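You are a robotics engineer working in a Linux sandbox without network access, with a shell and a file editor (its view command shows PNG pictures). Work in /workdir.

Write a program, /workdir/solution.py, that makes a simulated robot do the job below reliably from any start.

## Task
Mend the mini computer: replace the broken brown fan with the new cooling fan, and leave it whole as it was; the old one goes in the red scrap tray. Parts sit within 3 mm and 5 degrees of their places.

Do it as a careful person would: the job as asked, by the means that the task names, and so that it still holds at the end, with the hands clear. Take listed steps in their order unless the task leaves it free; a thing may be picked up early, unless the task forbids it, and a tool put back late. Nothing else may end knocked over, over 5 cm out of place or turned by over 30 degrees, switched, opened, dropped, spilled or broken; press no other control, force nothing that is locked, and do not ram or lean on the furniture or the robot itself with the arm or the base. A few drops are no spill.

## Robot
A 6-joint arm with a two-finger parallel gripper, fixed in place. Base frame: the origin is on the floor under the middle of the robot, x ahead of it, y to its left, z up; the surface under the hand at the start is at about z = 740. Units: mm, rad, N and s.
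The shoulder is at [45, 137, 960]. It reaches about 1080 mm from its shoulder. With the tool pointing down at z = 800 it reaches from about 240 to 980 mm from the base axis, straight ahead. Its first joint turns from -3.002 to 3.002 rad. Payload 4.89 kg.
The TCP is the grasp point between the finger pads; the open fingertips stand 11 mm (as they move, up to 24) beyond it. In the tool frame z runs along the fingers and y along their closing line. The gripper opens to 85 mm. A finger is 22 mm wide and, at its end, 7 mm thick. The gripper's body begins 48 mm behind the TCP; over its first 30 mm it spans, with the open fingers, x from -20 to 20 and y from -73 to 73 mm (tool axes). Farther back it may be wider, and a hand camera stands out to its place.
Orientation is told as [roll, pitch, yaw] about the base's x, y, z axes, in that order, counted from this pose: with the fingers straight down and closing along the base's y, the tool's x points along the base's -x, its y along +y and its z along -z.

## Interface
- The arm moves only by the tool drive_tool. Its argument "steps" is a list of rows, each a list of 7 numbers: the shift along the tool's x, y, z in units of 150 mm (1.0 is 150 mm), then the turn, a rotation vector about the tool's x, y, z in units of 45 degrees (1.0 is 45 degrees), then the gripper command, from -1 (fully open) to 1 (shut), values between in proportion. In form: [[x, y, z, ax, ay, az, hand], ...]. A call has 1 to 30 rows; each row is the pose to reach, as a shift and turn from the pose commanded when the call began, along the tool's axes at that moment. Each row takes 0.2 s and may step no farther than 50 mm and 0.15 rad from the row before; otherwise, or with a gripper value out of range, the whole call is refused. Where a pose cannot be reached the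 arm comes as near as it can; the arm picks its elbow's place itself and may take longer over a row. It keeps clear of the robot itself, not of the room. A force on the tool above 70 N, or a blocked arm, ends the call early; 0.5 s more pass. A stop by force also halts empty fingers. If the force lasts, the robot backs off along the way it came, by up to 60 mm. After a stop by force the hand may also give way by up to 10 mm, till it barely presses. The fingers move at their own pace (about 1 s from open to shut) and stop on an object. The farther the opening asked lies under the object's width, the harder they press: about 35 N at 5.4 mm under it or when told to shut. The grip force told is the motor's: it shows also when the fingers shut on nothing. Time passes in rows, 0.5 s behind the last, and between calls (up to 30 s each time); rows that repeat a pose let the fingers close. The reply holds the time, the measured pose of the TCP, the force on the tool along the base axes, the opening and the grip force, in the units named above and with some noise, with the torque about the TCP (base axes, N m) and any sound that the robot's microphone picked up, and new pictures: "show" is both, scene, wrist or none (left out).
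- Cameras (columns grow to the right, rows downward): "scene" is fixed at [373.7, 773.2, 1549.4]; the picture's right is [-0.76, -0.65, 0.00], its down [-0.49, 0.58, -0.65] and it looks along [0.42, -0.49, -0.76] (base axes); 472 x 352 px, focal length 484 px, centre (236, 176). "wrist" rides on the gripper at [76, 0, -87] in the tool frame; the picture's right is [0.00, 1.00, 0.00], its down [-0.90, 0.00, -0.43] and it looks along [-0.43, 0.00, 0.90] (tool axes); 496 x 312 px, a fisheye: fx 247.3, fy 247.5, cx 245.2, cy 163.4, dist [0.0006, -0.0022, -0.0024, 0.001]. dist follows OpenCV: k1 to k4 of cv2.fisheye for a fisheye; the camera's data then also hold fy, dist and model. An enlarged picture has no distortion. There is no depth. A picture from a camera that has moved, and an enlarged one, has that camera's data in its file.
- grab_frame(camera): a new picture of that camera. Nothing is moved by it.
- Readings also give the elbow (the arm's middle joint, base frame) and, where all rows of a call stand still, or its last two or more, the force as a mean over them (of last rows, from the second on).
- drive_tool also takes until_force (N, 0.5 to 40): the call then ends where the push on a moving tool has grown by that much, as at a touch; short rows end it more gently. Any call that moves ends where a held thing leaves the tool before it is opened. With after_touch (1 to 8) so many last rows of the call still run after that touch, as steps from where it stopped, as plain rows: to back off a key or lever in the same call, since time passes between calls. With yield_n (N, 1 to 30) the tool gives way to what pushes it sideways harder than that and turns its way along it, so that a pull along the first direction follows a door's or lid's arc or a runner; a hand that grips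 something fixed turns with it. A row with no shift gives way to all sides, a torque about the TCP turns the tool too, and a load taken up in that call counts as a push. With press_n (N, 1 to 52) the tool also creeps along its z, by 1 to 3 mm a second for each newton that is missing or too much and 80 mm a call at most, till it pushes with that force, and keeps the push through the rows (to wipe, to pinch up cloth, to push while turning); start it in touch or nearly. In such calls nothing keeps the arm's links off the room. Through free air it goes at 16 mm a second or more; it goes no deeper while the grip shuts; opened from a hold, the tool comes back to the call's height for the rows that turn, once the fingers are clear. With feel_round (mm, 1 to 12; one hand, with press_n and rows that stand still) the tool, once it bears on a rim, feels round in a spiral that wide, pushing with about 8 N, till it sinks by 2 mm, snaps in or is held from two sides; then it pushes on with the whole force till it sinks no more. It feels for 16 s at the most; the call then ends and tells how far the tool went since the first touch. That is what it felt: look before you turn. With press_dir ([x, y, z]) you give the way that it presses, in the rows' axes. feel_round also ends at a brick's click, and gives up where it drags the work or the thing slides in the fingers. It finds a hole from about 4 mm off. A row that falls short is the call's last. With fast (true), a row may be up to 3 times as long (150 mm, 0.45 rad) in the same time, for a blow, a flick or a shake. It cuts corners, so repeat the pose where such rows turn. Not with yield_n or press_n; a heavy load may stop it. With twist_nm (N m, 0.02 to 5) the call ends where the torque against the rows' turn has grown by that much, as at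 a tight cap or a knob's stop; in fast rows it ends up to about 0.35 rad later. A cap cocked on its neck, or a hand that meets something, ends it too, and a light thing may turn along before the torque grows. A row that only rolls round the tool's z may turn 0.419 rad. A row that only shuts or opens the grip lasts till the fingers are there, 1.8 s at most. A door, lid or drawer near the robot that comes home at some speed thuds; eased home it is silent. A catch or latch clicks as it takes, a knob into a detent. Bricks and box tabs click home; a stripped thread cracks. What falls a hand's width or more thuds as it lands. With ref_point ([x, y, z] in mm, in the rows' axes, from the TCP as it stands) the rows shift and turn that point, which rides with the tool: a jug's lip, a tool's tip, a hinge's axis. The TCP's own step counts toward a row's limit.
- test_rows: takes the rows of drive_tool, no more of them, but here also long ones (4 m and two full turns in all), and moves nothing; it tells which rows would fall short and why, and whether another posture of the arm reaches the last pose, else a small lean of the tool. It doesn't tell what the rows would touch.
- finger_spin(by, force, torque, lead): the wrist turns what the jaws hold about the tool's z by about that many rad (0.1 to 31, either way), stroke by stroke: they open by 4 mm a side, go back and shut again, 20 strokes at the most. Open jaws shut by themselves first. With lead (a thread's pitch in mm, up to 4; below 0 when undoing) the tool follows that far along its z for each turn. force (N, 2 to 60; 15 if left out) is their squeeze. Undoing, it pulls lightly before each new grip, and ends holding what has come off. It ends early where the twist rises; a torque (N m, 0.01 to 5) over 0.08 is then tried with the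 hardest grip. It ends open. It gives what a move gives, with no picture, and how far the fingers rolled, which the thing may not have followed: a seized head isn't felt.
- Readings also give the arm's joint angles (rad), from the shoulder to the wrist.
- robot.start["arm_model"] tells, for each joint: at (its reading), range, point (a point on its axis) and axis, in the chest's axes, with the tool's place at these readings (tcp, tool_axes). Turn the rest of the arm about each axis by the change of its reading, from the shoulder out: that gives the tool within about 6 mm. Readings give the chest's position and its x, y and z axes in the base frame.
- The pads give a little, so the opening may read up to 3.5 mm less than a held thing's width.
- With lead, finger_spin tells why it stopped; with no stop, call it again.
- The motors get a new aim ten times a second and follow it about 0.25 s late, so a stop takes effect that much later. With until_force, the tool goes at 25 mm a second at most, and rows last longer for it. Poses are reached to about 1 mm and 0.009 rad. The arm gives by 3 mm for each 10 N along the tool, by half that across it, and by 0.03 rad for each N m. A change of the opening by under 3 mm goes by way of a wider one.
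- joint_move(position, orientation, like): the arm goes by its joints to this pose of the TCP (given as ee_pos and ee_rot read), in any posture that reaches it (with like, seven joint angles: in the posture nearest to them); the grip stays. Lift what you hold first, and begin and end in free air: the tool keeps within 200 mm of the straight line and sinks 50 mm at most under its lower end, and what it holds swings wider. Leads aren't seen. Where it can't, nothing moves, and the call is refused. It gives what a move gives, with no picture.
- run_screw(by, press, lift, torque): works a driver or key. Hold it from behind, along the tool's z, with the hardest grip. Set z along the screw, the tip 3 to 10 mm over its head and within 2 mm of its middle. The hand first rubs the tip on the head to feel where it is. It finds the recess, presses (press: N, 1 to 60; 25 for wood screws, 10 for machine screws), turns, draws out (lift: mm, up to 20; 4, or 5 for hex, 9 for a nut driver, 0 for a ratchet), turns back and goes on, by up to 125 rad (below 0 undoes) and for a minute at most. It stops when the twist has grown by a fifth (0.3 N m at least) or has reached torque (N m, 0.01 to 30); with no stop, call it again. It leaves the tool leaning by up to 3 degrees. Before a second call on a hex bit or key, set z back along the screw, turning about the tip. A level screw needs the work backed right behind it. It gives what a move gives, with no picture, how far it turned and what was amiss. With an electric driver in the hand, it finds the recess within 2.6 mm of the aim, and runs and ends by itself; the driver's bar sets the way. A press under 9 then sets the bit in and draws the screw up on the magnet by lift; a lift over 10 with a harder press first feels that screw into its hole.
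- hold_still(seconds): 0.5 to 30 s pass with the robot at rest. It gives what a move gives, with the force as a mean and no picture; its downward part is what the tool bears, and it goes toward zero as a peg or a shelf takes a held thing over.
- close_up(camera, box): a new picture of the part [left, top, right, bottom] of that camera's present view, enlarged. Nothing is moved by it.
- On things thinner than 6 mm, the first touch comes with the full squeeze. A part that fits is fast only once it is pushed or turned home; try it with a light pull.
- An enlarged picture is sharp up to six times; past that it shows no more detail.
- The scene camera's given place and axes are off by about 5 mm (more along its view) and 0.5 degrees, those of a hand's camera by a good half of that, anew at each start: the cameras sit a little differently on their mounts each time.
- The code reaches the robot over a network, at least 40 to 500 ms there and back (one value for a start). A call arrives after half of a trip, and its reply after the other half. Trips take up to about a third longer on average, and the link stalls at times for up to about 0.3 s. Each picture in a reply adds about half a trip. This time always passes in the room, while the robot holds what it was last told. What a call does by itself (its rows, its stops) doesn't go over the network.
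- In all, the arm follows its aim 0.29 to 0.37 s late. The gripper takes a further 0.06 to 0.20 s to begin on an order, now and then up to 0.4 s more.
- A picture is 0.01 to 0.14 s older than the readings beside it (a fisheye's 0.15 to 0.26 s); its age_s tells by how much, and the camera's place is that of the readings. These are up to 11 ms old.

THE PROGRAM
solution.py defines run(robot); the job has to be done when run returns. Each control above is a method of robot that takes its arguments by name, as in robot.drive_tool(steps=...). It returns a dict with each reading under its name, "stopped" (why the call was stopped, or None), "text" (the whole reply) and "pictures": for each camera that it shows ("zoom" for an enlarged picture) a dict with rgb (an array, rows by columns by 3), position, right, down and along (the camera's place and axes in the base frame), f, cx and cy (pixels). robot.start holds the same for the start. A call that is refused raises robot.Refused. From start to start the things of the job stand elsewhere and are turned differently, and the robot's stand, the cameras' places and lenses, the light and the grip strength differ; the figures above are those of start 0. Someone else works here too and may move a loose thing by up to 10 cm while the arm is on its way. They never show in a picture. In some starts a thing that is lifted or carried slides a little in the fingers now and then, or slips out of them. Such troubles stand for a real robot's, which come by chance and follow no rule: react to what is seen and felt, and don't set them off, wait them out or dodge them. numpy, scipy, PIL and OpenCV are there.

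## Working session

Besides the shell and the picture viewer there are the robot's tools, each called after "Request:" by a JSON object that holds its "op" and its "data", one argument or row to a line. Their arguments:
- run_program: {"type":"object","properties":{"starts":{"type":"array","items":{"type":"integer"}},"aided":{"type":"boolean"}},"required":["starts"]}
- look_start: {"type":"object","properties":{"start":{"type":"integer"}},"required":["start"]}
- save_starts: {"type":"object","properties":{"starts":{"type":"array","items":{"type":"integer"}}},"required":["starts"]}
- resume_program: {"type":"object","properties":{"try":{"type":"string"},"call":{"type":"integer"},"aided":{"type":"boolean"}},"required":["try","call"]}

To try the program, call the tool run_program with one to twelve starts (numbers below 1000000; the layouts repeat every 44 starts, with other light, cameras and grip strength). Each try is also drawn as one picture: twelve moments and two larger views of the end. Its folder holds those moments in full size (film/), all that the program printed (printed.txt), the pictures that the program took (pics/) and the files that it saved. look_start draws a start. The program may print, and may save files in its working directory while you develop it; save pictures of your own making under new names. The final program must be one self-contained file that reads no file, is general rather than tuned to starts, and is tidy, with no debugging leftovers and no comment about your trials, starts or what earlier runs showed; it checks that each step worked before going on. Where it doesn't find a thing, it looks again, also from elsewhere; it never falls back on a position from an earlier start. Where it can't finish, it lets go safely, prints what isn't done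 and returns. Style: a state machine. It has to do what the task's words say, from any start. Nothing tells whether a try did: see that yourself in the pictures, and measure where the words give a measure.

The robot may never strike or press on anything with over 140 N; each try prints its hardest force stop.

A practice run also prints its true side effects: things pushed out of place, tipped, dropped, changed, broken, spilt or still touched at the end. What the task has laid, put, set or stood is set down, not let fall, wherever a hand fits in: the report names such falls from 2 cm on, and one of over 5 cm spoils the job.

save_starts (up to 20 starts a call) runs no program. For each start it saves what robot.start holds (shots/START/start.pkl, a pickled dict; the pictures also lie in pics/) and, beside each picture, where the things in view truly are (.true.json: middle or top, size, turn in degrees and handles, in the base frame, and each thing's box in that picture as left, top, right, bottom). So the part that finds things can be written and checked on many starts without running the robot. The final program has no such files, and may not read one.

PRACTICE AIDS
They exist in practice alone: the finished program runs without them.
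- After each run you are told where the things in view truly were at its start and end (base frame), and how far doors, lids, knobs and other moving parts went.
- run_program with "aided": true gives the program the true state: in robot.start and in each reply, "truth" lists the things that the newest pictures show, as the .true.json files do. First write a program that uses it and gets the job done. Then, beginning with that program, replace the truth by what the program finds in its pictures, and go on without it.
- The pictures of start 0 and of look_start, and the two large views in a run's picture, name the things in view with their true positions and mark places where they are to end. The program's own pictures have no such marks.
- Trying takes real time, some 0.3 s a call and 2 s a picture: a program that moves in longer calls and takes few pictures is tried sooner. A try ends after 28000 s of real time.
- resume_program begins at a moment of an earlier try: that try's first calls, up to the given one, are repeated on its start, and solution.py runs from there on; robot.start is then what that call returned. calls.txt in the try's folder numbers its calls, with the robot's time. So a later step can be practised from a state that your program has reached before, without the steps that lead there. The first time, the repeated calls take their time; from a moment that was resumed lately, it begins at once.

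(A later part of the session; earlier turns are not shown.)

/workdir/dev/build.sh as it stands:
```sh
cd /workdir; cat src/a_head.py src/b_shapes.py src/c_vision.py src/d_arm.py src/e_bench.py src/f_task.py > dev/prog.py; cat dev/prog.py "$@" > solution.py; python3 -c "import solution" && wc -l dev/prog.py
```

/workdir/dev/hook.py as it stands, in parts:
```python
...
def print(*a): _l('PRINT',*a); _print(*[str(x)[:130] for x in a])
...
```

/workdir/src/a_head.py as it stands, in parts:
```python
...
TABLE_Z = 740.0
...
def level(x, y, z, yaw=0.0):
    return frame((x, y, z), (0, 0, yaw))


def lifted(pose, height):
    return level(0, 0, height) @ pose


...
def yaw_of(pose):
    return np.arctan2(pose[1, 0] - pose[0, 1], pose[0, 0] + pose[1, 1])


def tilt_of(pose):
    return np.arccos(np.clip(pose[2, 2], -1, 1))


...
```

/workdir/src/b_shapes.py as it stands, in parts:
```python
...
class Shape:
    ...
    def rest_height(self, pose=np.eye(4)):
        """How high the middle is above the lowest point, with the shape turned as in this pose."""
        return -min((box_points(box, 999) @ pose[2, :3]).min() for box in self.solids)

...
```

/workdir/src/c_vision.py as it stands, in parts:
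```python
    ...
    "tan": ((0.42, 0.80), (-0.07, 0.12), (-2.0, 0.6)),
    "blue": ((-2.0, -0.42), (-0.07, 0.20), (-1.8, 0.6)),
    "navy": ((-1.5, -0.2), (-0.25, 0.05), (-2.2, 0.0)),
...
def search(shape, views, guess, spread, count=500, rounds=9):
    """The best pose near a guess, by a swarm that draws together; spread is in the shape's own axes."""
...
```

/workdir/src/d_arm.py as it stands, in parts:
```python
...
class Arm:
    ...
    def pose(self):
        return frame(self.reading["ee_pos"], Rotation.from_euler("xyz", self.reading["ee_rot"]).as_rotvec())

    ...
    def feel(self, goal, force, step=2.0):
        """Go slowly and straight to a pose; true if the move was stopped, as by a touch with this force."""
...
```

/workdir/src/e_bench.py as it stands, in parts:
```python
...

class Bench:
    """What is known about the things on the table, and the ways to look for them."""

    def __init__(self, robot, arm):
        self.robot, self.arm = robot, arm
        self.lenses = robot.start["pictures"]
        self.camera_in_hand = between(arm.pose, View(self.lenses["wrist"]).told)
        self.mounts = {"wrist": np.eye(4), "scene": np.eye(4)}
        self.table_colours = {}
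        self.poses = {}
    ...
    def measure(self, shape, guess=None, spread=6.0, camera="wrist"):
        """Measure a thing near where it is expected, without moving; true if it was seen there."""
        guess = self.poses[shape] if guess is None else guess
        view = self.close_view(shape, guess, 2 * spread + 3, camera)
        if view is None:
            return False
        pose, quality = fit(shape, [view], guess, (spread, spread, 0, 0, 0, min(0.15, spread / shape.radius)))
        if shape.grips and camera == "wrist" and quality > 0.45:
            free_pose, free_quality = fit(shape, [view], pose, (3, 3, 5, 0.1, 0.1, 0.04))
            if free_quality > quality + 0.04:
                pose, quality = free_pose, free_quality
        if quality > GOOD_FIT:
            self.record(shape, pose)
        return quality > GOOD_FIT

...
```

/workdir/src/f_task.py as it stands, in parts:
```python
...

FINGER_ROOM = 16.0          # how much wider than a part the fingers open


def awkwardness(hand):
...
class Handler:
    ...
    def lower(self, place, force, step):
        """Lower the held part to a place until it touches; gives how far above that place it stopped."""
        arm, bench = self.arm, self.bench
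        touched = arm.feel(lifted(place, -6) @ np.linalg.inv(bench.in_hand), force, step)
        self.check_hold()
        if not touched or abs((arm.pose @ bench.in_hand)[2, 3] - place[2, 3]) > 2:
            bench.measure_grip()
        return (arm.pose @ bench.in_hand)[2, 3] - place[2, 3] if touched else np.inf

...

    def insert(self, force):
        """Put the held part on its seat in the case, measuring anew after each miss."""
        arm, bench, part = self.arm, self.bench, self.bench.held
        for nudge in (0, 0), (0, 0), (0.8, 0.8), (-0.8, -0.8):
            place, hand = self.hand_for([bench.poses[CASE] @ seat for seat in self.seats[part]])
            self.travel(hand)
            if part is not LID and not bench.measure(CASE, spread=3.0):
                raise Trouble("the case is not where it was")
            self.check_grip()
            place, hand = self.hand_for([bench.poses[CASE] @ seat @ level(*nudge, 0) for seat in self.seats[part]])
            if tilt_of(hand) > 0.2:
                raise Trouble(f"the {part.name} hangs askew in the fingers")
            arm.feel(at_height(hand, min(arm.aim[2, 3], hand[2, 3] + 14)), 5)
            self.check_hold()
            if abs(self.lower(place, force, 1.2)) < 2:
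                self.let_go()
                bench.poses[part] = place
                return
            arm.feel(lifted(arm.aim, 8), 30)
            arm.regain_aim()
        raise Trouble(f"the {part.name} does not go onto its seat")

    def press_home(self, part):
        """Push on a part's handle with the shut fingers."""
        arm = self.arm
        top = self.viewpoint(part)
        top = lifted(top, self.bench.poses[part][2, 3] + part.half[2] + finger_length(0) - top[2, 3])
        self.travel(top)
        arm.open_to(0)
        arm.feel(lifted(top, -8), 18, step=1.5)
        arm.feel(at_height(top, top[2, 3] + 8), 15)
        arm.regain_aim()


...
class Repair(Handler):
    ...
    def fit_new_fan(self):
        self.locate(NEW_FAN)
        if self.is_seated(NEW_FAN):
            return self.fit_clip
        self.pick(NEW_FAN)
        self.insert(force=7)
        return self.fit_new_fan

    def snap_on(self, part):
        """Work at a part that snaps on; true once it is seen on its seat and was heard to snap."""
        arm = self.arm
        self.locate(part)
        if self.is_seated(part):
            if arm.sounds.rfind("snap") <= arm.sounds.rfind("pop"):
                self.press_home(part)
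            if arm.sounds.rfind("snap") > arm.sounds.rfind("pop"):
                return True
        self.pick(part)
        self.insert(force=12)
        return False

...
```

```bash
cd /workdir && python3 - <<'EOF'
import re
def sub(f,a,b):
    s=open(f).read(); assert s.count(a)==1,(f,a,s.count(a)); open(f,'w').write(s.replace(a,b))
sub('src/c_vision.py','"blue": ((-2.0, -0.42), (-0.07, 0.20), (-1.8, 0.6)),','"blue": ((-2.0, -0.19), (-0.14, 0.20), (-2.2, 0.6)),')
sub('src/e_bench.py','''        guess = self.poses[shape] if guess is None else guess
        view''','''        guess = settled(shape, self.poses[shape] if guess is None else guess)
        view''')
sub('src/e_bench.py','''class Bench:
''','''def settled(shape, pose):
    """The pose laid flat on the table, if it is nearly so."""
    flat = level(*pose[:2, 3], TABLE_Z + shape.rest_height(), yaw_of(pose))
    return flat if tilt_of(pose) < 0.07 and pose[2, 3] < flat[2, 3] + 3 else pose


class Bench:
''')
sub('src/f_task.py','''lifted(place, -6) @''','''lifted(place, -5 - 0.6 * force) @''')
sub('src/f_task.py','''    def insert(self, force):''','''    def insert(self, snap_force=0):''')
sub('src/f_task.py','''            if abs(self.lower(place, force, 1.2)) < 2:
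''','''            if abs(self.lower(place, 8, 1.2)) < 2.5:
                if snap_force:
                    self.lower(place, snap_force, 1.2)
''')
sub('src/f_task.py','self.insert(force=7)','self.insert()')
sub('src/f_task.py','self.insert(force=12)','self.insert(SNAP_FORCE)')
sub('src/f_task.py','arm.feel(lifted(top, -8), 18, step=1.5)','arm.feel(lifted(top, -18), SNAP_FORCE, step=1.5)')
sub('src/f_task.py','''the fingers open
''','''the fingers open
SNAP_FORCE = 20.0           # the push, in N, that takes the clip and the lid home
''')
EOF
sh dev/build.sh dev/hook.py
cat > dev/sum.py <<'EOF'
# short summary of the logs of a batch
import sys,re,glob
for d in sorted(sum([glob.glob('runs/'+a+'*') for a in sys.argv[1:]],[]),key=lambda s:(s[5:8],int(s.split('start')[1]))):
    try: L=open(d+'/log.txt').read().split('\n')
    except Exception: print(d,'no log'); continue
    low=[l.split('->')[1].strip() for l in L if 'lower ->' in l]
    q={}
    for l in L:
        m=re.search(r'fit#\d+ ([a-z ]+?) +[-\d].* q (\S+)',l)
        if m and float(m[2])>0.6: q.setdefault(m[1],[]).append(float(m[2]))
    print(d[5:],'lower',' '.join(low),'| find',sum(' find ' in l for l in L),'press',sum('press_home' in l for l in L),'| minq',' '.join('%s %.2f'%(k[:3],min(v)) for k,v in q.items()),'|',L[-2][-8:])
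    for l in L:
        if 'PRINT' in l and 'Done' not in l or 'Error' in l: print('     ',l[:170])
EOF
```

```text
1124 dev/prog.py
```

Request:
{"op": "run_program", "data": {
  "starts": [3,5,6,7,8,11,12,13,14,15,17,18],
  "aided": true
}}

```text
start 3: the program ran to its end; ended at 336 s after 158 calls; force stops 0; side effects: none; picture: runs/013_start3/film.png
truly, at the start (base frame, mm): mini computer case middle [602.0, 616.0, 770.0], turned -134.0 degrees; cooling fan middle [669.0, 430.0, 747.0], turned 39.0 degrees; vented lid middle [602.0, 616.0, 805.0], turned -134.0 degrees; red scrap tray top [610.0, 267.0, 744.0], turned -122.0 degrees; red scrap tray middle [610.0, 267.0, 752.0], turned -122.0 degrees
truly, at the end (base frame, mm): mini computer case middle [601.0, 616.0, 770.0], turned -134.0 degrees; vented lid middle [601.0, 616.0, 805.0], turned -134.0 degrees; broken brown fan middle [611.0, 267.0, 751.0], turned -122.0 degrees; red scrap tray top [610.0, 267.0, 744.0], turned -122.0 degrees; red scrap tray middle [610.0, 267.0, 752.0], turned -122.0 degrees
Trouble with the step to put the lid back: stopped in row 3: the held thing left the tool; the commanded pose is now the measured 
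Trouble in freeing the hand: the lid slipped out of the fingers
Done: the new fan is in, the computer is closed and the old fan is in the tray.

start 5: the program ran to its end; ended at 300 s after 149 calls; force stops 0; side effects: none; picture: runs/013_start5/film.png
truly, at the start (base frame, mm): mini computer case middle [658.0, 525.0, 770.0], turned -147.0 degrees; cooling fan middle [778.0, 353.0, 747.0], turned -58.0 degrees; vented lid middle [658.0, 525.0, 805.0], turned -147.0 degrees; red scrap tray top [802.0, 188.0, 744.0], turned -81.0 degrees
truly, at the end (base frame, mm): mini computer case middle [658.0, 525.0, 770.0], turned -147.0 degrees; vented lid middle [658.0, 525.0, 805.0], turned -147.0 degrees; broken brown fan middle [802.0, 189.0, 751.0], turned -81.0 degrees; red scrap tray top [802.0, 188.0, 744.0], turned -81.0 degrees; red scrap tray middle [802.0, 188.0, 752.0], turned -81.0 degrees
Trouble with the step to put the clip back: the clip is no longer between the fingers
Done: the new fan is in, the computer is closed and the old fan is in the tray.

start 6: the program ran to its end; ended at 383 s after 181 calls; force stops 0; side effects: none; picture: runs/013_start6/film.png
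truly, at the start (base frame, mm): mini computer case middle [703.0, 490.0, 770.0], turned -165.0 degrees; cooling fan middle [527.0, 382.0, 747.0], turned 16.0 degrees; vented lid middle [703.0, 490.0, 805.0], turned -165.0 degrees; red scrap tray top [669.0, 197.0, 744.0], turned 71.0 degrees; red scrap tray middle [669.0, 197.0, 752.0], turned 71.0 degrees
truly, at the end (base frame, mm): mini computer case middle [703.0, 490.0, 770.0], turned -165.0 degrees; vented lid middle [703.0, 490.0, 805.0], turned -165.0 degrees; broken brown fan middle [670.0, 196.0, 751.0], turned 161.0 degrees; red scrap tray top [669.0, 197.0, 744.0], turned 71.0 degrees; red scrap tray middle [669.0, 197.0, 752.0], turned 71.0 degrees
Trouble with the step to put the old fan in the tray: stopped in row 20: the held thing left the tool; the commanded pose is now t
Trouble in freeing the hand: the old fan slipped out of the fingers
Trouble with the step to put the old fan in the tray: the fingers met something on their way to the old fan
Done: the new fan is in, the computer is closed and the old fan is in the tray.

start 7: the program ran to its end; ended at 295 s after 162 calls; force stops 0; side effects: none; picture: runs/013_start7/film.png
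truly, at the start (base frame, mm): mini computer case middle [702.0, 540.0, 770.0], turned -38.0 degrees; cooling fan middle [732.0, 369.0, 747.0], turned -168.0 degrees; vented lid middle [702.0, 540.0, 805.0], turned -38.0 degrees; red scrap tray top [624.0, 207.0, 744.0], turned -103.0 degrees
truly, at the end (base frame, mm): mini computer case middle [701.0, 539.0, 770.0], turned -38.0 degrees; vented lid middle [701.0, 539.0, 805.0], turned -38.0 degrees; broken brown fan middle [625.0, 208.0, 751.0], turned -103.0 degrees; red scrap tray top [624.0, 207.0, 744.0], turned -103.0 degrees; red scrap tray middle [624.0, 207.0, 752.0], turned -103.0 degrees
Trouble with the step to put the lid back: stopped in row 7: the held thing left the tool; the commanded pose is now the measured 
Trouble in freeing the hand: the lid slipped out of the fingers
Done: the new fan is in, the computer is closed and the old fan is in the tray.

start 8: the program ran to its end; ended at 261 s after 141 calls; force stops 0; side effects: none; picture: runs/013_start8/film.png
truly, at the start (base frame, mm): mini computer case middle [523.0, 478.0, 770.0], turned -92.0 degrees; cooling fan middle [743.0, 436.0, 747.0], turned -52.0 degrees; vented lid middle [523.0, 478.0, 805.0], turned -92.0 degrees; red scrap tray top [553.0, 239.0, 744.0], turned -52.0 degrees
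truly, at the end (base frame, mm): mini computer case middle [523.0, 479.0, 770.0], turned -91.0 degrees; vented lid middle [523.0, 479.0, 805.0], turned -91.0 degrees; broken brown fan middle [556.0, 240.0, 751.0], turned -52.0 degrees; red scrap tray top [553.0, 239.0, 744.0], turned -52.0 degrees; red scrap tray middle [553.0, 239.0, 752.0], turned -52.0 degrees
Done: the new fan is in, the computer is closed and the old fan is in the tray.

start 11: the program ran to its end; ended at 369 s after 150 calls; force stops 0; side effects: none; picture: runs/013_start11/film.png
truly, at the start (base frame, mm): mini computer case middle [694.0, 551.0, 770.0], turned -38.0 degrees; cooling fan middle [754.0, 349.0, 747.0], turned 157.0 degrees; vented lid middle [694.0, 551.0, 805.0], turned -38.0 degrees; red scrap tray top [661.0, 156.0, 744.0], turned -91.0 degrees
truly, at the end (base frame, mm): mini computer case middle [693.0, 551.0, 770.0], turned -38.0 degrees; vented lid middle [693.0, 551.0, 805.0], turned -38.0 degrees; broken brown fan middle [662.0, 156.0, 751.0], turned -91.0 degrees; red scrap tray top [661.0, 156.0, 744.0], turned -91.0 degrees; red scrap tray middle [661.0, 156.0, 752.0], turned -91.0 degrees
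Trouble with the step to put the clip back: the clip is no longer between the fingers
Done: the new fan is in, the computer is closed and the old fan is in the tray.

start 12: the program ran to its end; ended at 301 s after 157 calls; force stops 0; side effects: none; picture: runs/013_start12/film.png
truly, at the start (base frame, mm): mini computer case middle [718.0, 487.0, 770.0], turned -95.0 degrees; cooling fan middle [645.0, 301.0, 747.0], turned -162.0 degrees; vented lid middle [718.0, 487.0, 805.0], turned -95.0 degrees; red scrap tray top [686.0, 163.0, 744.0], turned -141.0 degrees
truly, at the end (base frame, mm): mini computer case middle [718.0, 487.0, 770.0], turned -95.0 degrees; vented lid middle [718.0, 487.0, 805.0], turned -95.0 degrees; broken brown fan middle [687.0, 163.0, 751.0], turned -141.0 degrees; red scrap tray top [686.0, 163.0, 744.0], turned -141.0 degrees; red scrap tray middle [686.0, 163.0, 752.0], turned -141.0 degrees; computer leaflet middle [950.0, 322.0, 873.0], turned -88.0 degrees
Trouble with the step to fit the new fan: the new fan slipped out of the fingers
Trouble with the step to put the lid back: the lid is no longer between the fingers
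Done: the new fan is in, the computer is closed and the old fan is in the tray.

start 13: the program ran to its end; ended at 246 s after 138 calls; force stops 0; side effects: none; picture: runs/013_start13/film.png
truly, at the start (base frame, mm): mini computer case middle [606.0, 492.0, 770.0], turned -87.0 degrees; cooling fan middle [749.0, 249.0, 747.0], turned -32.0 degrees; vented lid middle [606.0, 492.0, 805.0], turned -87.0 degrees; red scrap tray top [591.0, 275.0, 744.0], turned -34.0 degrees; red scrap tray middle [591.0, 275.0, 752.0], turned -34.0 degrees
truly, at the end (base frame, mm): mini computer case middle [606.0, 491.0, 770.0], turned -87.0 degrees; vented lid middle [606.0, 491.0, 805.0], turned -87.0 degrees; broken brown fan middle [595.0, 272.0, 751.0], turned -35.0 degrees; red scrap tray top [591.0, 275.0, 744.0], turned -34.0 degrees; red scrap tray middle [591.0, 275.0, 752.0], turned -34.0 degrees
Done: the new fan is in, the computer is closed and the old fan is in the tray.

start 14: the program ran to its end; ended at 353 s after 150 calls; force stops 0; side effects: none; picture: runs/013_start14/film.png
truly, at the start (base frame, mm): mini computer case middle [701.0, 413.0, 770.0], turned -3.0 degrees; cooling fan middle [615.0, 217.0, 747.0], turned -94.0 degrees; vented lid middle [701.0, 413.0, 805.0], turned -3.0 degrees; red scrap tray top [761.0, 184.0, 744.0], turned -116.0 degrees
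truly, at the end (base frame, mm): mini computer case middle [700.0, 413.0, 770.0], turned -3.0 degrees; vented lid middle [700.0, 413.0, 805.0], turned -3.0 degrees; broken brown fan middle [762.0, 183.0, 751.0], turned -115.0 degrees; red scrap tray top [761.0, 184.0, 744.0], turned -116.0 degrees; red scrap tray middle [761.0, 184.0, 752.0], turned -116.0 degrees
Trouble with the step to put the clip back: the clip is no longer between the fingers
Done: the new fan is in, the computer is closed and the old fan is in the tray.

start 15: the program ran to its end; ended at 281 s after 139 calls; force stops 0; side effects: none; picture: runs/013_start15/film.png
truly, at the start (base frame, mm): mini computer case middle [765.0, 461.0, 770.0], turned -64.0 degrees; cooling fan middle [683.0, 244.0, 747.0], turned -136.0 degrees; vented lid middle [765.0, 461.0, 805.0], turned -64.0 degrees; red scrap tray top [685.0, 76.0, 744.0], turned -105.0 degrees
truly, at the end (base frame, mm): mini computer case middle [765.0, 461.0, 770.0], turned -64.0 degrees; vented lid middle [765.0, 461.0, 805.0], turned -64.0 degrees; broken brown fan middle [687.0, 76.0, 751.0], turned -104.0 degrees; red scrap tray top [685.0, 76.0, 744.0], turned -105.0 degrees; red scrap tray middle [685.0, 76.0, 752.0], turned -105.0 degrees
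Done: the new fan is in, the computer is closed and the old fan is in the tray.

start 17: the program ran to its end; ended at 284 s after 152 calls; force stops 0; side effects: none; picture: runs/013_start17/film.png
truly, at the start (base frame, mm): mini computer case middle [664.0, 681.0, 770.0], turned -59.0 degrees; cooling fan middle [679.0, 444.0, 747.0], turned 95.0 degrees; vented lid middle [664.0, 681.0, 805.0], turned -59.0 degrees; red scrap tray top [668.0, 310.0, 744.0], turned -69.0 degrees
truly, at the end (base frame, mm): mini computer case middle [663.0, 681.0, 770.0], turned -59.0 degrees; vented lid middle [663.0, 681.0, 805.0], turned -59.0 degrees; broken brown fan middle [669.0, 310.0, 751.0], turned -69.0 degrees; red scrap tray top [668.0, 310.0, 744.0], turned -69.0 degrees; red scrap tray middle [668.0, 310.0, 752.0], turned -69.0 degrees
Done: the new fan is in, the computer is closed and the old fan is in the tray.

start 18: the program ran to its end; ended at 297 s after 138 calls; force stops 0; side effects: none; picture: runs/013_start18/film.png
truly, at the start (base frame, mm): mini computer case middle [723.0, 507.0, 770.0], turned -52.0 degrees; cooling fan middle [731.0, 302.0, 747.0], turned -3.0 degrees; vented lid middle [723.0, 507.0, 805.0], turned -52.0 degrees; red scrap tray top [771.0, 167.0, 744.0], turned -78.0 degrees
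truly, at the end (base frame, mm): mini computer case middle [723.0, 507.0, 770.0], turned -52.0 degrees; vented lid middle [723.0, 507.0, 805.0], turned -52.0 degrees; broken brown fan middle [773.0, 167.0, 751.0], turned -78.0 degrees; red scrap tray top [771.0, 167.0, 744.0], turned -78.0 degrees; red scrap tray middle [771.0, 167.0, 752.0], turned -78.0 degrees
Done: the new fan is in, the computer is closed and the old fan is in the tray.
```

```bash
cd /workdir && python3 dev/sum.py 013_ && cat > dev/ctx.sh <<'EOF'
# ctx.sh rundir pattern before after
grep -B${3:-8} -A${4:-8} "$2" runs/$1/log.txt | cut -c1-175
EOF
sh dev/ctx.sh 013_start6 "PRINT Trouble with" 10 16
```

```text
013_start3 lower 0.2 0.0 0.3 -0.2 0.5 0.5 1.4 0.0 | find 0 press 0 | minq lid 0.86 tra 0.85 new 0.84 cas 0.84 cli 0.74 old 0.95 | 8 cpu 20
       280.7 c130 PRINT Trouble with the step to put the lid back: stopped in row 3: the held thing left the tool; the commanded pose is now the measured one
       280.7 c130 PRINT Trouble in freeing the hand: the lid slipped out of the fingers
013_start5 lower 0.4 -1.1 -0.2 -0.4 0.3 0.3 1.7 0.4 | find 0 press 0 | minq lid 0.87 tra 0.84 new 0.86 cas 0.88 cli 0.85 old 0.94 | 9 cpu 19
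       199.5 c101 PRINT Trouble with the step to put the clip back: the clip is no longer between the fingers
013_start6 lower 0.2 0.0 -0.3 8.1 -0.3 0.3 0.3 1.5 0.4 | find 2 press 0 | minq lid 0.91 tra 0.77 new 0.69 cas 0.82 cli 0.81 old 0.91 | 1 cpu 25
       142.4 c69  PRINT Trouble with the step to put the old fan in the tray: stopped in row 20: the held thing left the tool; the commanded pose is now the measured one
       142.4 c69  PRINT Trouble in freeing the hand: the old fan slipped out of the fingers
       167.2 c82  PRINT Trouble with the step to put the old fan in the tray: the fingers met something on their way to the old fan
013_start7 lower 0.1 0.5 0.0 -0.1 0.3 0.3 1.8 0.6 | find 1 press 0 | minq lid 0.63 tra 0.88 new 0.75 cas 0.88 cli 0.87 old 0.96 | 2 cpu 24
       239.7 c126 PRINT Trouble with the step to put the lid back: stopped in row 7: the held thing left the tool; the commanded pose is now the measured one
       239.7 c126 PRINT Trouble in freeing the hand: the lid slipped out of the fingers
013_start8 lower 0.3 -0.0 -0.3 -0.3 0.3 0.3 1.5 0.3 | find 0 press 0 | minq lid 0.92 tra 0.81 new 0.88 cas 0.87 cli 0.88 old 0.96 | 1 cpu 18
013_start11 lower -0.3 0.1 0.0 -0.2 0.2 0.2 1.5 -0.0 | find 0 press 0 | minq lid 0.87 tra 0.72 new 0.80 cas 0.84 cli 0.74 old 0.93 | 0 cpu 20
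       244.7 c100 PRINT Trouble with the step to put the clip back: the clip is no longer between the fingers
013_start12 lower 0.7 0.0 -0.0 0.1 0.1 1.6 0.4 | find 1 press 0 | minq lid 0.89 tra 0.76 new 0.78 cas 0.83 cli 0.82 old 0.91 | 7 cpu 21
       175.8 c92  PRINT Trouble with the step to fit the new fan: the new fan slipped out of the fingers
       239.8 c124 PRINT Trouble with the step to put the lid back: the lid is no longer between the fingers
013_start13 lower 0.0 0.3 0.1 0.2 0.3 0.3 1.3 0.3 | find 0 press 0 | minq lid 0.91 tra 0.79 new 0.92 cas 0.87 cli 0.88 old 0.94 | 8 cpu 19
013_start14 lower 0.3 -0.1 0.0 -0.2 0.2 0.2 1.0 -0.4 | find 1 press 0 | minq lid 0.86 tra 0.76 new 0.85 cas 0.86 cli 0.84 old 0.93 | 0 cpu 20
       232.9 c99  PRINT Trouble with the step to put the clip back: the clip is no longer between the fingers
013_start15 lower 0.1 -0.1 -0.1 0.0 0.1 0.0 1.6 0.2 | find 0 press 0 | minq lid 0.90 tra 0.83 new 0.90 cas 0.87 cli 0.86 old 0.94 | 9 cpu 19
013_start17 lower -0.1 -0.1 -0.2 -0.2 0.1 0.1 4.7 1.1 -0.3 | find 0 press 0 | minq lid 0.84 tra 0.68 new 0.75 cas 0.88 cli 0.89 old 0.96 | 2 cpu 19
013_start18 lower 0.0 -0.0 -0.2 0.0 0.1 0.1 1.3 0.0 | find 0 press 0 | minq lid 0.94 tra 0.77 new 0.92 cas 0.87 cli 0.86 old 0.95 | 8 cpu 18
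 128.5 c64          TRUTH broken brown fan [703.0, 490.0, 774.0] -165.0 0
 131.4 c64        drive   703.4  489.6  790.0 yaw  105.0 tilt  0.2 err [0.  0.2 0.2] F [0.8, -0.2, -0.4] o 49.9  
 131.4 c65          TRUTH broken brown fan [703.0, 489.0, 788.0] -165.0 0
 133.9 c65        drive   703.6  488.4  804.3 yaw  105.0 tilt  0.1 err [ 0.2 -1.   0.5] F [-0.1, 0.3, -0.7] o 49.9  
 133.9 c66          TRUTH broken brown fan [703.0, 490.0, 823.0] -165.0 0
 136.0 c66        drive   703.4  489.0  839.5 yaw  105.0 tilt  0.2 err [ 0.  -0.4 -0.3] F [0.8, 0.5, 0.3] o 49.9  
 136.0 c67     fit#34 old fan   703.5  489.3  823.1 yaw -165.0 tilt  0.2 q 0.95 6d
 136.0 c67    in hand True [  0.3  -0.2 -16.4] [-0.3 -0.1 90. ]
 136.0 c68          TRUTH broken brown fan [686.0, 331.0, 747.0] 129.0 0
 141.3 c68        drive   677.3  262.4  839.3 yaw    9.9 tilt  0.4 err [ 8.6 65.4 -0.6] F [0.3, -0.8, 1.0] o 0.0  stopped in row 20: the held thing left the tool; the commande
 142.4 c69  PRINT Trouble with the step to put the old fan in the tray: stopped in row 20: the held thing left the tool; the commanded pose is now the measured one
 142.4 c69  recover
 142.4 c69  PRINT Trouble in freeing the hand: the old fan slipped out of the fingers
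 142.4 c69  let_go
 144.4 c70        drive   677.0  262.6  839.3 yaw    9.8 tilt  0.5 err [-0.3  0.2  0. ] F [0.3, -0.6, 0.6] o 66.0  
 146.7 c71        drive   676.8  262.7  863.9 yaw    9.8 tilt  0.5 err [-0.7  0.3 -0.4] F [-0.1, 0.3, 0.3] o 66.0  
 147.8 c72  scrap_old_fan
 147.8 c72  locate tray
 150.5 c73        drive   669.0  197.2  851.9 yaw  -18.9 tilt  0.2 err [ 0.4  0.2 -0.1] F [-0.1, 0.6, -0.1] o 66.0  
 150.5 c74     fit#35 tray   670.3  196.6  752.5 yaw   71.1 tilt  0.0 q 0.94 
 150.5 c74  locate old fan
 153.8 c75        drive   677.8  263.3  852.1 yaw    9.8 tilt  0.5 err [-0.2  0.6  0.1] F [-0.9, 0.2, 1.0] o 66.0  
 153.8 c76     fit#36 old fan   649.7  285.5  823.1 yaw   73.3 tilt  0.2 q 0.32 
 153.8 c76  find old fan
 153.8 c76  scan old fan wrist
 153.8 c78     fit#37 old fan   665.0  315.6  823.0 yaw   33.3 tilt  0.0 q 0.25 
 153.8 c79     fit#38 old fan   686.3  330.6  747.5 yaw   39.3 tilt  0.0 q 0.97 
 153.8 c79     fit#39 old fan   686.3  330.5  747.7 yaw   39.3 tilt  0.1 q 0.97 6d
 159.5 c80        drive   685.4  330.9  852.2 yaw   39.3 tilt  0.3 err [-0.9  0.3  0.2] F [-0.1, 0.4, -0.1] o 66.0  
 159.5 c81     fit#40 old fan   686.3  330.2  747.5 yaw  129.3 tilt  0.0 q 0.96 
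 159.5 c81     fit#41 old fan   686.4  330.2  747.3 yaw  129.3 tilt  0.2 q 0.97 6d
 159.5 c81  pick old fan
 159.5 c82          TRUTH broken brown fan [741.0, 305.0, 747.0] 133.0 0
 167.2 c82        drive   686.7  330.4  771.7 yaw   39.2 tilt  0.4 err [0.4 0.2 7.9] F [-1.1, -0.4, 1.4] o 66.0  stopped in row 30: the force on the tool changed by as much as
 167.2 c82  PRINT Trouble with the step to put the old fan in the tray: the fingers met something on their way to the old fan
 167.2 c82  recover
 167.2 c82  let_go
 169.5 c83        drive   687.0  330.9  797.4 yaw   39.3 tilt  0.3 err [0.7 0.7 0.7] F [0.0, -0.5, 0.4] o 66.0  
 170.7 c84  scrap_old_fan
 170.7 c84  locate tray
 172.8 c85        drive   686.0  330.8  851.5 yaw   39.3 tilt  0.3 err [-1.  -0.1 -0.5] F [-0.6, 0.1, -0.6] o 66.0  
 176.7 c86        drive   670.2  196.2  852.3 yaw  -18.8 tilt  0.3 err [-0.1 -0.4  0.3] F [-0.2, -0.4, 0.5] o 66.0  
 176.7 c87     fit#42 tray   670.5  196.4  752.5 yaw   71.1 tilt  0.0 q 0.93 
 176.7 c87  locate old fan
 181.2 c88        drive   686.3  330.3  852.1 yaw   39.2 tilt  0.1 err [-0.   0.1  0.1] F [0.3, -1.1, -0.4] o 66.0  
 181.2 c89     fit#43 old fan   722.1  311.1  747.5 yaw  159.8 tilt  0.0 q 0.32 
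 181.2 c89  find old fan
 181.2 c89  scan old fan wrist
 181.2 c91     fit#44 old fan   740.9  305.0  747.5 yaw   43.0 tilt  0.0 q 0.96 
 181.2 c91     fit#45 old fan   741.1  305.1  747.2 yaw   43.1 tilt  0.1 q 0.97 6d
 188.3 c92        drive   741.0  305.2  851.6 yaw  -46.7 tilt  0.3 err [ 0.1  0.2 -0.4] F [0.3, 0.1, -0.7] o 66.0  
```

```bash
cd /workdir && sh dev/ctx.sh 013_start3 "PRINT Trouble with" 10 12; echo; sh dev/ctx.sh 013_start7 "PRINT Trouble with" 8 20; echo;  sh dev/ctx.sh 013_start12 "PRINT Trouble with" 14 12
```

```text
 265.5 c123    fit#59 lid   439.9  449.4  751.9 yaw   46.5 tilt  0.1 q 0.98 6d
 265.5 c123 pick lid
 267.7 c124       drive   440.1  449.1  851.3 yaw   46.6 tilt  0.3 err [ 0.1 -0.2 -0.7] F [-0.3, -0.7, 0.4] o 55.7  
 273.7 c125       drive   439.8  448.9  775.8 yaw   46.6 tilt  0.3 err [-0.1 -0.5  0.7] F [-0.1, 0.1, 0.2] o 55.7  
 273.7 c126    fit#60 lid   440.0  449.3  752.0 yaw   46.5 tilt  0.0 q 0.98 
 273.7 c126    fit#61 lid   440.0  449.3  752.0 yaw   46.5 tilt  0.0 q 0.98 6d
 276.0 c127       drive   439.7  448.9  776.1 yaw   46.6 tilt  0.3 err [-0.2 -0.5  1. ] F [1.3, 0.4, 0.2] o 40.2  
 276.0 c128         TRUTH vented lid [442.0, 449.0, 752.0] -133.0 0
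 278.5 c128       drive   440.9  449.7  790.3 yaw   46.6 tilt  0.3 err [1.  0.3 1.2] F [0.3, -0.6, 0.1] o 40.5  
 279.6 c129       drive   440.0  449.3  794.6 yaw   46.6 tilt  0.3 err [  0.1  -0.1 -58. ] F [0.1, -1.0, 0.2] o 0.0  stopped in row 3: the held thing left the tool; the comman
 280.7 c130 PRINT Trouble with the step to put the lid back: stopped in row 3: the held thing left the tool; the commanded pose is now the measured one
 280.7 c130 recover
 280.7 c130 PRINT Trouble in freeing the hand: the lid slipped out of the fingers
 280.7 c130 let_go
 282.5 c131       drive   440.0  449.4  794.3 yaw   46.6 tilt  0.3 err [ 0.   0.1 -0.3] F [-0.5, -1.1, 0.6] o 56.5  
 284.7 c132       drive   439.4  448.1  818.4 yaw   46.6 tilt  0.3 err [-0.6 -1.1 -1.2] F [0.3, 0.3, 0.0] o 56.5  
 285.8 c133 close_lid
 285.8 c133 locate lid
 287.6 c134       drive   440.0  446.6  852.1 yaw   46.6 tilt  0.3 err [ 0.6 -1.5  0.1] F [0.1, 0.1, 0.8] o 56.5  
 289.2 c135       drive   440.7  448.6  853.0 yaw   46.6 tilt  0.3 err [ 0.4 -1.2  1. ] F [0.1, 0.0, -0.3] o 56.5  
 289.2 c136    fit#62 lid   440.5  450.8  770.2 yaw   47.1 tilt  0.0 q 0.56 
 289.2 c136    fit#63 lid   441.5  449.4  752.1 yaw   47.1 tilt  0.1 q 0.98 6d
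 289.2 c137    fit#64 lid   441.5  449.3  752.0 yaw   47.1 tilt  0.0 q 0.99 

 232.1 c122    fit#60 lid   510.1  410.3  752.0 yaw  141.8 tilt  0.0 q 0.95 
 232.1 c122    fit#61 lid   510.0  410.3  752.4 yaw  141.8 tilt  0.1 q 0.98 6d
 232.1 c123         TRUTH vented lid [510.0, 410.0, 752.0] -38.0 0
 234.2 c123       drive   510.5  410.2  774.2 yaw  -38.1 tilt  0.3 err [ 0.3  0.1 -0.9] F [-0.3, -0.1, -0.3] o 40.1  
 234.2 c124         TRUTH vented lid [511.0, 409.0, 767.0] -38.0 0
 236.5 c124       drive   510.7  409.4  788.8 yaw  -38.1 tilt  0.3 err [ 0.5 -0.7 -0.3] F [-0.5, -0.6, -1.1] o 40.1  
 236.5 c125         TRUTH vented lid [513.0, 413.0, 752.0] -39.0 0
 238.8 c125       drive   509.3  409.7  849.0 yaw  -38.1 tilt  0.2 err [-0.9 -0.4 -1.5] F [-0.4, 0.2, -0.8] o 0.0  stopped in row 7: the held thing left the tool; the commande
 239.7 c126 PRINT Trouble with the step to put the lid back: stopped in row 7: the held thing left the tool; the commanded pose is now the measured one
 239.7 c126 recover
 239.7 c126 PRINT Trouble in freeing the hand: the lid slipped out of the fingers
 239.7 c126 let_go
 241.4 c127       drive   509.3  409.7  849.0 yaw  -38.1 tilt  0.2 err [0. 0. 0.] F [0.8, -0.4, 0.6] o 56.1  
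 243.5 c128       drive   510.3  409.5  874.3 yaw  -38.1 tilt  0.2 err [ 0.9 -0.2  0.3] F [0.5, 1.0, -0.6] o 56.1  
 244.4 c129 close_lid
 244.4 c129 locate lid
 246.0 c130       drive   508.6  409.9  851.6 yaw  -38.1 tilt  0.2 err [-0.4  0.1 -0.4] F [0.0, 0.0, 0.5] o 56.1  
 246.0 c131    fit#62 lid   510.2  414.6  826.8 yaw  141.5 tilt  0.3 q 0.35 
 246.0 c131 find lid
 246.0 c131 scan lid wrist
 246.0 c133    fit#63 lid   659.7  499.2  826.8 yaw  141.7 tilt  0.0 q 0.57 
 246.0 c133    fit#64 lid   674.7  508.1  812.2 yaw  144.4 tilt  5.7 q 0.57 6d
 246.0 c134    fit#65 lid   668.7  541.0  826.8 yaw   71.7 tilt  0.0 q 0.25 
 246.0 c135    fit#66 lid   733.1  564.2  826.8 yaw  107.2 tilt  0.0 q 0.27 
 246.0 c136    fit#67 lid   726.0  584.9  805.0 yaw   74.0 tilt  0.0 q 0.29 
 246.0 c137    fit#68 lid   683.0  531.5  805.0 yaw   51.7 tilt  0.0 q 0.44 
 246.0 c138    fit#69 lid   739.5  498.5  805.0 yaw  141.3 tilt  0.0 q 0.53 
 246.0 c138    fit#70 lid   741.3  505.0  817.0 yaw  150.5 tilt 13.8 q 0.63 6d
 246.0 c139    fit#71 lid   512.0  412.6  752.0 yaw  141.5 tilt  0.0 q 0.98 

 162.0 c86     fit#43 new fan   645.3  299.1  820.7 yaw   17.7 tilt  0.3 q 0.91 6d
 162.0 c86    in hand True [  0.1  -1.3 -19.4] [ 0.3  0.1 -0.1]
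 162.0 c86  insert
 162.0 c87          TRUTH cooling fan [645.0, 300.0, 823.0] -162.0 0
 164.1 c87        drive   644.7  300.4  842.6 yaw   17.9 tilt  0.2 err [ 0.1  0.  -0.5] F [-1.1, 1.0, -1.0] o 50.0  
 164.1 c88          TRUTH cooling fan [718.0, 488.0, 824.0] 175.0 0
 168.1 c88        drive   717.8  488.5  842.5 yaw   -4.6 tilt  0.3 err [-0.2  0.2 -0.4] F [0.3, -0.7, 0.1] o 50.0  
 168.1 c89     fit#44 case   718.0  486.6  770.0 yaw  -94.8 tilt  0.0 q 0.84 
 168.1 c90     fit#45 new fan   717.9  487.4  823.8 yaw   -4.8 tilt  0.2 q 0.94 6d
 168.1 c90    in hand True [  0.2  -1.  -18.7] [ 0.2  0.1 -0.2]
 168.1 c91          TRUTH cooling fan [719.0, 488.0, 787.0] 175.0 0
 173.6 c91        drive   718.5  487.5  806.5 yaw   -4.6 tilt  0.3 err [ 0.6 -0.2  0.3] F [0.0, 0.6, -0.1] o 50.0  
 173.6 c92          TRUTH cooling fan [718.0, 486.0, 773.0] 175.0 0
 175.8 c92        drive   717.9  488.2  805.1 yaw   -4.6 tilt  0.0 err [ 0.   0.5 22.7] F [-0.2, -0.8, 4.6] o 16.1  stopped in row 8: the force on the tool changed by as much 
 175.8 c92  PRINT Trouble with the step to fit the new fan: the new fan slipped out of the fingers
 175.8 c92  recover
 175.8 c92  let_go
 175.8 c93          TRUTH cooling fan [718.0, 487.0, 773.0] 176.0 0
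 178.1 c93        drive   717.5  488.1  804.9 yaw   -4.6 tilt  0.0 err [-0.4  0.4 -0.2] F [0.0, -0.3, 0.0] o 65.9  
 180.3 c94        drive   718.0  488.1  828.0 yaw   -4.6 tilt  0.0 err [ 0.2  0.3 -2.1] F [-0.5, 0.0, 1.3] o 65.9  
 181.3 c95  fit_new_fan
 181.3 c95  locate new fan
 183.0 c96        drive   718.5  488.5  852.3 yaw   -4.6 tilt  0.0 err [0.5 0.4 0.3] F [-0.3, 0.2, 0.0] o 65.9  
 183.0 c97     fit#46 new fan   710.2  486.2  786.4 yaw   -5.0 tilt  0.2 q 0.54 
 183.0 c97     fit#47 new fan   718.2  486.4  773.5 yaw   -4.5 tilt  0.2 q 0.89 6d
 183.0 c97  fit_clip
 183.0 c97  locate clip
--
 225.5 c118    fit#55 clip   718.4  486.4  788.5 yaw   -4.9 tilt  0.0 q 0.82 
 225.5 c118    fit#56 clip   717.9  486.6  789.8 yaw   -4.9 tilt  2.7 q 0.85 6d
 225.5 c118 locate case
 225.5 c119    fit#57 case   718.0  486.7  770.0 yaw  -94.7 tilt  0.0 q 0.84 
 225.5 c119 close_lid
 225.5 c119 locate lid
 231.7 c120       drive   489.9  430.1  852.3 yaw   84.7 tilt  0.3 err [ 0.4 -0.1  0.3] F [0.5, 0.8, 0.0] o 29.0  
 231.7 c121    fit#58 lid   489.7  430.2  752.0 yaw   85.0 tilt  0.0 q 0.93 
 231.7 c121    fit#59 lid   489.7  430.1  752.3 yaw   85.1 tilt  0.2 q 0.93 6d
 231.7 c121 pick lid
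 233.8 c122       drive   489.9  430.1  852.2 yaw   85.2 tilt  0.3 err [ 0.4 -0.1  0.2] F [0.1, -0.5, -0.9] o 55.9  
 233.8 c123         TRUTH vented lid [421.0, 381.0, 752.0] -90.0 0
 239.8 c123       drive   490.1  430.0  774.9 yaw   85.2 tilt  0.3 err [ 0.4 -0.2 -0.2] F [-1.3, 0.1, 1.4] o 55.9  
 239.8 c124    fit#60 lid   474.8  439.3  752.0 yaw   89.1 tilt  0.0 q 0.29 
 239.8 c124 PRINT Trouble with the step to put the lid back: the lid is no longer between the fingers
 239.8 c124 recover
 239.8 c124 let_go
 242.5 c125       drive   488.6  429.4  800.1 yaw   85.2 tilt  0.3 err [-1.1 -0.8 -0. ] F [0.2, -0.1, -1.1] o 55.9  
 243.6 c126 close_lid
 243.6 c126 locate lid
 245.4 c127       drive   488.5  429.3  852.4 yaw   85.2 tilt  0.3 err [-0.1 -0.1  0.4] F [-0.3, -0.1, 0.3] o 55.9  
 245.4 c128    fit#61 lid   472.6  431.3  752.0 yaw   83.3 tilt  0.0 q 0.23 
 245.4 c128 find lid
 245.4 c128 scan lid wrist
 245.4 c130    fit#62 lid   700.2  477.3  805.0 yaw   -4.8 tilt  0.0 q 0.47 
 245.4 c130    fit#63 lid   700.6  479.2  799.9 yaw   -6.8 tilt  3.6 q 0.49 6d
 245.4 c131    fit#64 lid   771.7  441.7  805.0 yaw  150.8 tilt  0.0 q 0.29 
```

```bash
cd /workdir && sh dev/ctx.sh 013_start17 "lower -> 4.7" 14 24; for s in 5 11 14; do echo; sh dev/ctx.sh 013_start$s "PRINT Trouble with" 7 0; done
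```

```text
 244.8 c130       drive   479.9  550.5  851.1 yaw  120.8 tilt  0.2 err [ 0.3  0.3 -0.5] F [0.2, 0.6, -1.0] o 40.0  
 244.8 c131    fit#64 lid   480.2  550.4  827.4 yaw  120.6 tilt  0.2 q 0.98 6d
 244.8 c131   in hand True [ -0.3  -0.2 -23.7] [ 0.1  0.1 -0.2]
 244.8 c131 insert
 244.8 c132         TRUTH vented lid [663.0, 680.0, 828.0] -59.0 0
 249.4 c132       drive   663.7  679.6  851.6 yaw  120.8 tilt  0.2 err [ 0.6 -1.2 -0.1] F [-0.1, -0.3, -2.0] o 40.0  
 249.4 c133    fit#65 lid   664.0  679.6  828.2 yaw  120.7 tilt  0.2 q 0.97 6d
 249.4 c133   in hand True [ -0.2  -0.2 -23.4] [ 0.2  0.1 -0.2]
 249.4 c134         TRUTH vented lid [663.0, 682.0, 819.0] -59.0 0
 251.5 c134       drive   663.5  681.0  842.3 yaw  120.8 tilt  0.2 err [ 0.4  0.3 -0.1] F [-0.9, -0.3, -0.7] o 40.0  
 251.5 c135         TRUTH vented lid [663.0, 681.0, 810.0] -59.0 0
 254.6 c135       drive   663.3  680.7  833.2 yaw  120.9 tilt  0.0 err [ 0.2 -0.  14.6] F [2.0, 3.2, 0.2] o 40.0  stopped in row 13: the force on the tool changed by as much a
 254.6 c136    fit#66 lid   663.7  680.7  809.7 yaw  120.8 tilt  0.2 q 0.98 6d
 254.6 c136   in hand True [ -0.2  -0.3 -23.5] [ 0.2 -0.  -0.1]
 254.6 c136   lower -> 4.7
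 254.6 c137         TRUTH vented lid [663.0, 681.0, 819.0] -59.0 0
 256.7 c137       drive   663.1  680.8  842.2 yaw  120.8 tilt  0.3 err [-0.   0.1  1. ] F [-0.4, -0.1, -1.2] o 40.0  
 257.6 c139         TRUTH vented lid [662.0, 681.0, 828.0] -59.0 0
 259.1 c139       drive   662.4  680.8  851.7 yaw  120.8 tilt  0.3 err [-0.7  0.  -0.1] F [0.0, -0.8, -1.3] o 40.0  
 259.1 c140    fit#67 lid   662.7  680.6  828.2 yaw  120.7 tilt  0.3 q 0.99 6d
 259.1 c140   in hand True [ -0.4  -0.1 -23.5] [ 0.3 -0.  -0.1]
 259.1 c141         TRUTH vented lid [663.0, 681.0, 820.0] -59.0 0
 261.2 c141       drive   663.5  680.2  843.3 yaw  120.8 tilt  0.3 err [ 0.4 -0.8  0.8] F [-0.5, 0.4, -0.1] o 40.0  
 261.2 c142         TRUTH vented lid [663.0, 682.0, 806.0] -59.0 0
 265.1 c142       drive   663.5  681.0  829.6 yaw  120.8 tilt  0.3 err [ 0.4 -0.  10.9] F [1.5, -0.9, 0.4] o 40.0  stopped in row 17: the force on the tool changed by as much 
 265.1 c142   lower -> 1.1
 265.1 c143         TRUTH cooling fan [663.0, 681.0, 774.0] 121.0 0
 265.1 c143         TRUTH vented lid [664.0, 681.0, 805.0] -59.0 0
 267.6 c143       drive   663.8  680.7  828.2 yaw  120.8 tilt  0.3 err [ 0.7 -0.3 16.7] F [2.9, -0.7, -1.7] o 40.0 snap stopped in row 10: the force on the tool changed by as 
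 267.6 c143   lower -> -0.3
 267.6 c143 let_go
 267.6 c144         TRUTH mini computer case [663.0, 681.0, 770.0] -59.0 0
 267.6 c144         TRUTH cooling fan [663.0, 681.0, 773.0] 121.0 0
 267.6 c144         TRUTH vented lid [663.0, 681.0, 805.0] -59.0 0
 268.9 c144       drive   663.8  680.7  828.2 yaw  120.9 tilt  0.3 err [ 0.7 -0.3 -0. ] F [-0.7, -0.6, 0.0] o 56.3  
 271.0 c145       drive   663.5  681.4  852.8 yaw  120.8 tilt  0.2 err [ 0.5  0.4 -0.4] F [0.3, -0.5, 0.7] o 56.3  
 271.9 c146 close_lid
 271.9 c146 locate lid
 271.9 c147    fit#68 lid   664.0  680.8  805.0 yaw  120.8 tilt  0.0 q 0.96 

 188.5 c97     fit#49 clip   620.9  238.5  741.7 yaw  -57.5 tilt  4.0 q 0.92 6d
 188.5 c97  pick clip
 190.8 c98        drive   620.3  241.9  851.8 yaw  -57.6 tilt  1.7 err [-0.2 -0.  -0.2] F [0.2, -0.2, -0.7] o 28.9  
 192.9 c99        drive   630.8  226.5  851.6 yaw  -57.6 tilt 10.8 err [-0.  -0.  -0.4] F [-0.8, 0.4, -0.7] o 28.9  
 199.5 c100       drive   623.2  235.5  766.8 yaw  -57.6 tilt 10.7 err [-0.6  0.4  0.3] F [-0.4, 0.2, 0.0] o 28.9  
 199.5 c101    fit#50 clip   620.1  239.7  747.5 yaw  -57.6 tilt  0.0 q 0.89 
 199.5 c101    fit#51 clip   620.2  239.6  746.6 yaw  -57.5 tilt  1.4 q 0.89 6d
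 199.5 c101 PRINT Trouble with the step to put the clip back: the clip is no longer between the fingers

 234.6 c97     fit#48 clip   409.9  560.8  747.5 yaw   52.5 tilt  0.0 q 0.92 
 234.6 c97     fit#49 clip   410.4  561.3  745.1 yaw   52.5 tilt  2.3 q 0.93 6d
 234.6 c97  pick clip
 237.9 c98        drive   409.5  560.3  852.5 yaw   52.8 tilt  0.2 err [-0.5 -0.7  0.5] F [0.2, -0.5, 0.4] o 28.9  
 237.9 c99          TRUTH blue fan clip [417.0, 616.0, 747.0] -35.0 0
 244.7 c99        drive   409.5  560.7  770.0 yaw   52.7 tilt  0.2 err [-0.4 -0.1  0. ] F [0.2, 0.4, 0.7] o 28.9  
 244.7 c100    fit#50 clip   413.2  577.3  747.5 yaw   54.3 tilt  0.0 q 0.08 
 244.7 c100 PRINT Trouble with the step to put the clip back: the clip is no longer between the fingers

 223.0 c96     fit#47 clip   459.4  529.6  747.5 yaw   86.2 tilt  0.0 q 0.93 
 223.0 c96     fit#48 clip   459.5  529.5  747.6 yaw   86.2 tilt  0.6 q 0.93 6d
 223.0 c96  pick clip
 226.2 c97        drive   460.1  529.8  852.9 yaw   86.3 tilt  0.1 err [0.7 0.2 0.9] F [0.7, -0.7, -0.2] o 28.8  
 226.2 c98          TRUTH blue fan clip [462.0, 624.0, 747.0] -4.0 0
 232.9 c98        drive   459.2  529.1  769.4 yaw   86.3 tilt  0.2 err [-0.2 -0.5 -0.6] F [-0.3, -0.8, 0.0] o 28.8  
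 232.9 c99     fit#49 clip   456.5  540.0  747.5 yaw   85.1 tilt  0.0 q 0.18 
 232.9 c99  PRINT Trouble with the step to put the clip back: the clip is no longer between the fingers
```

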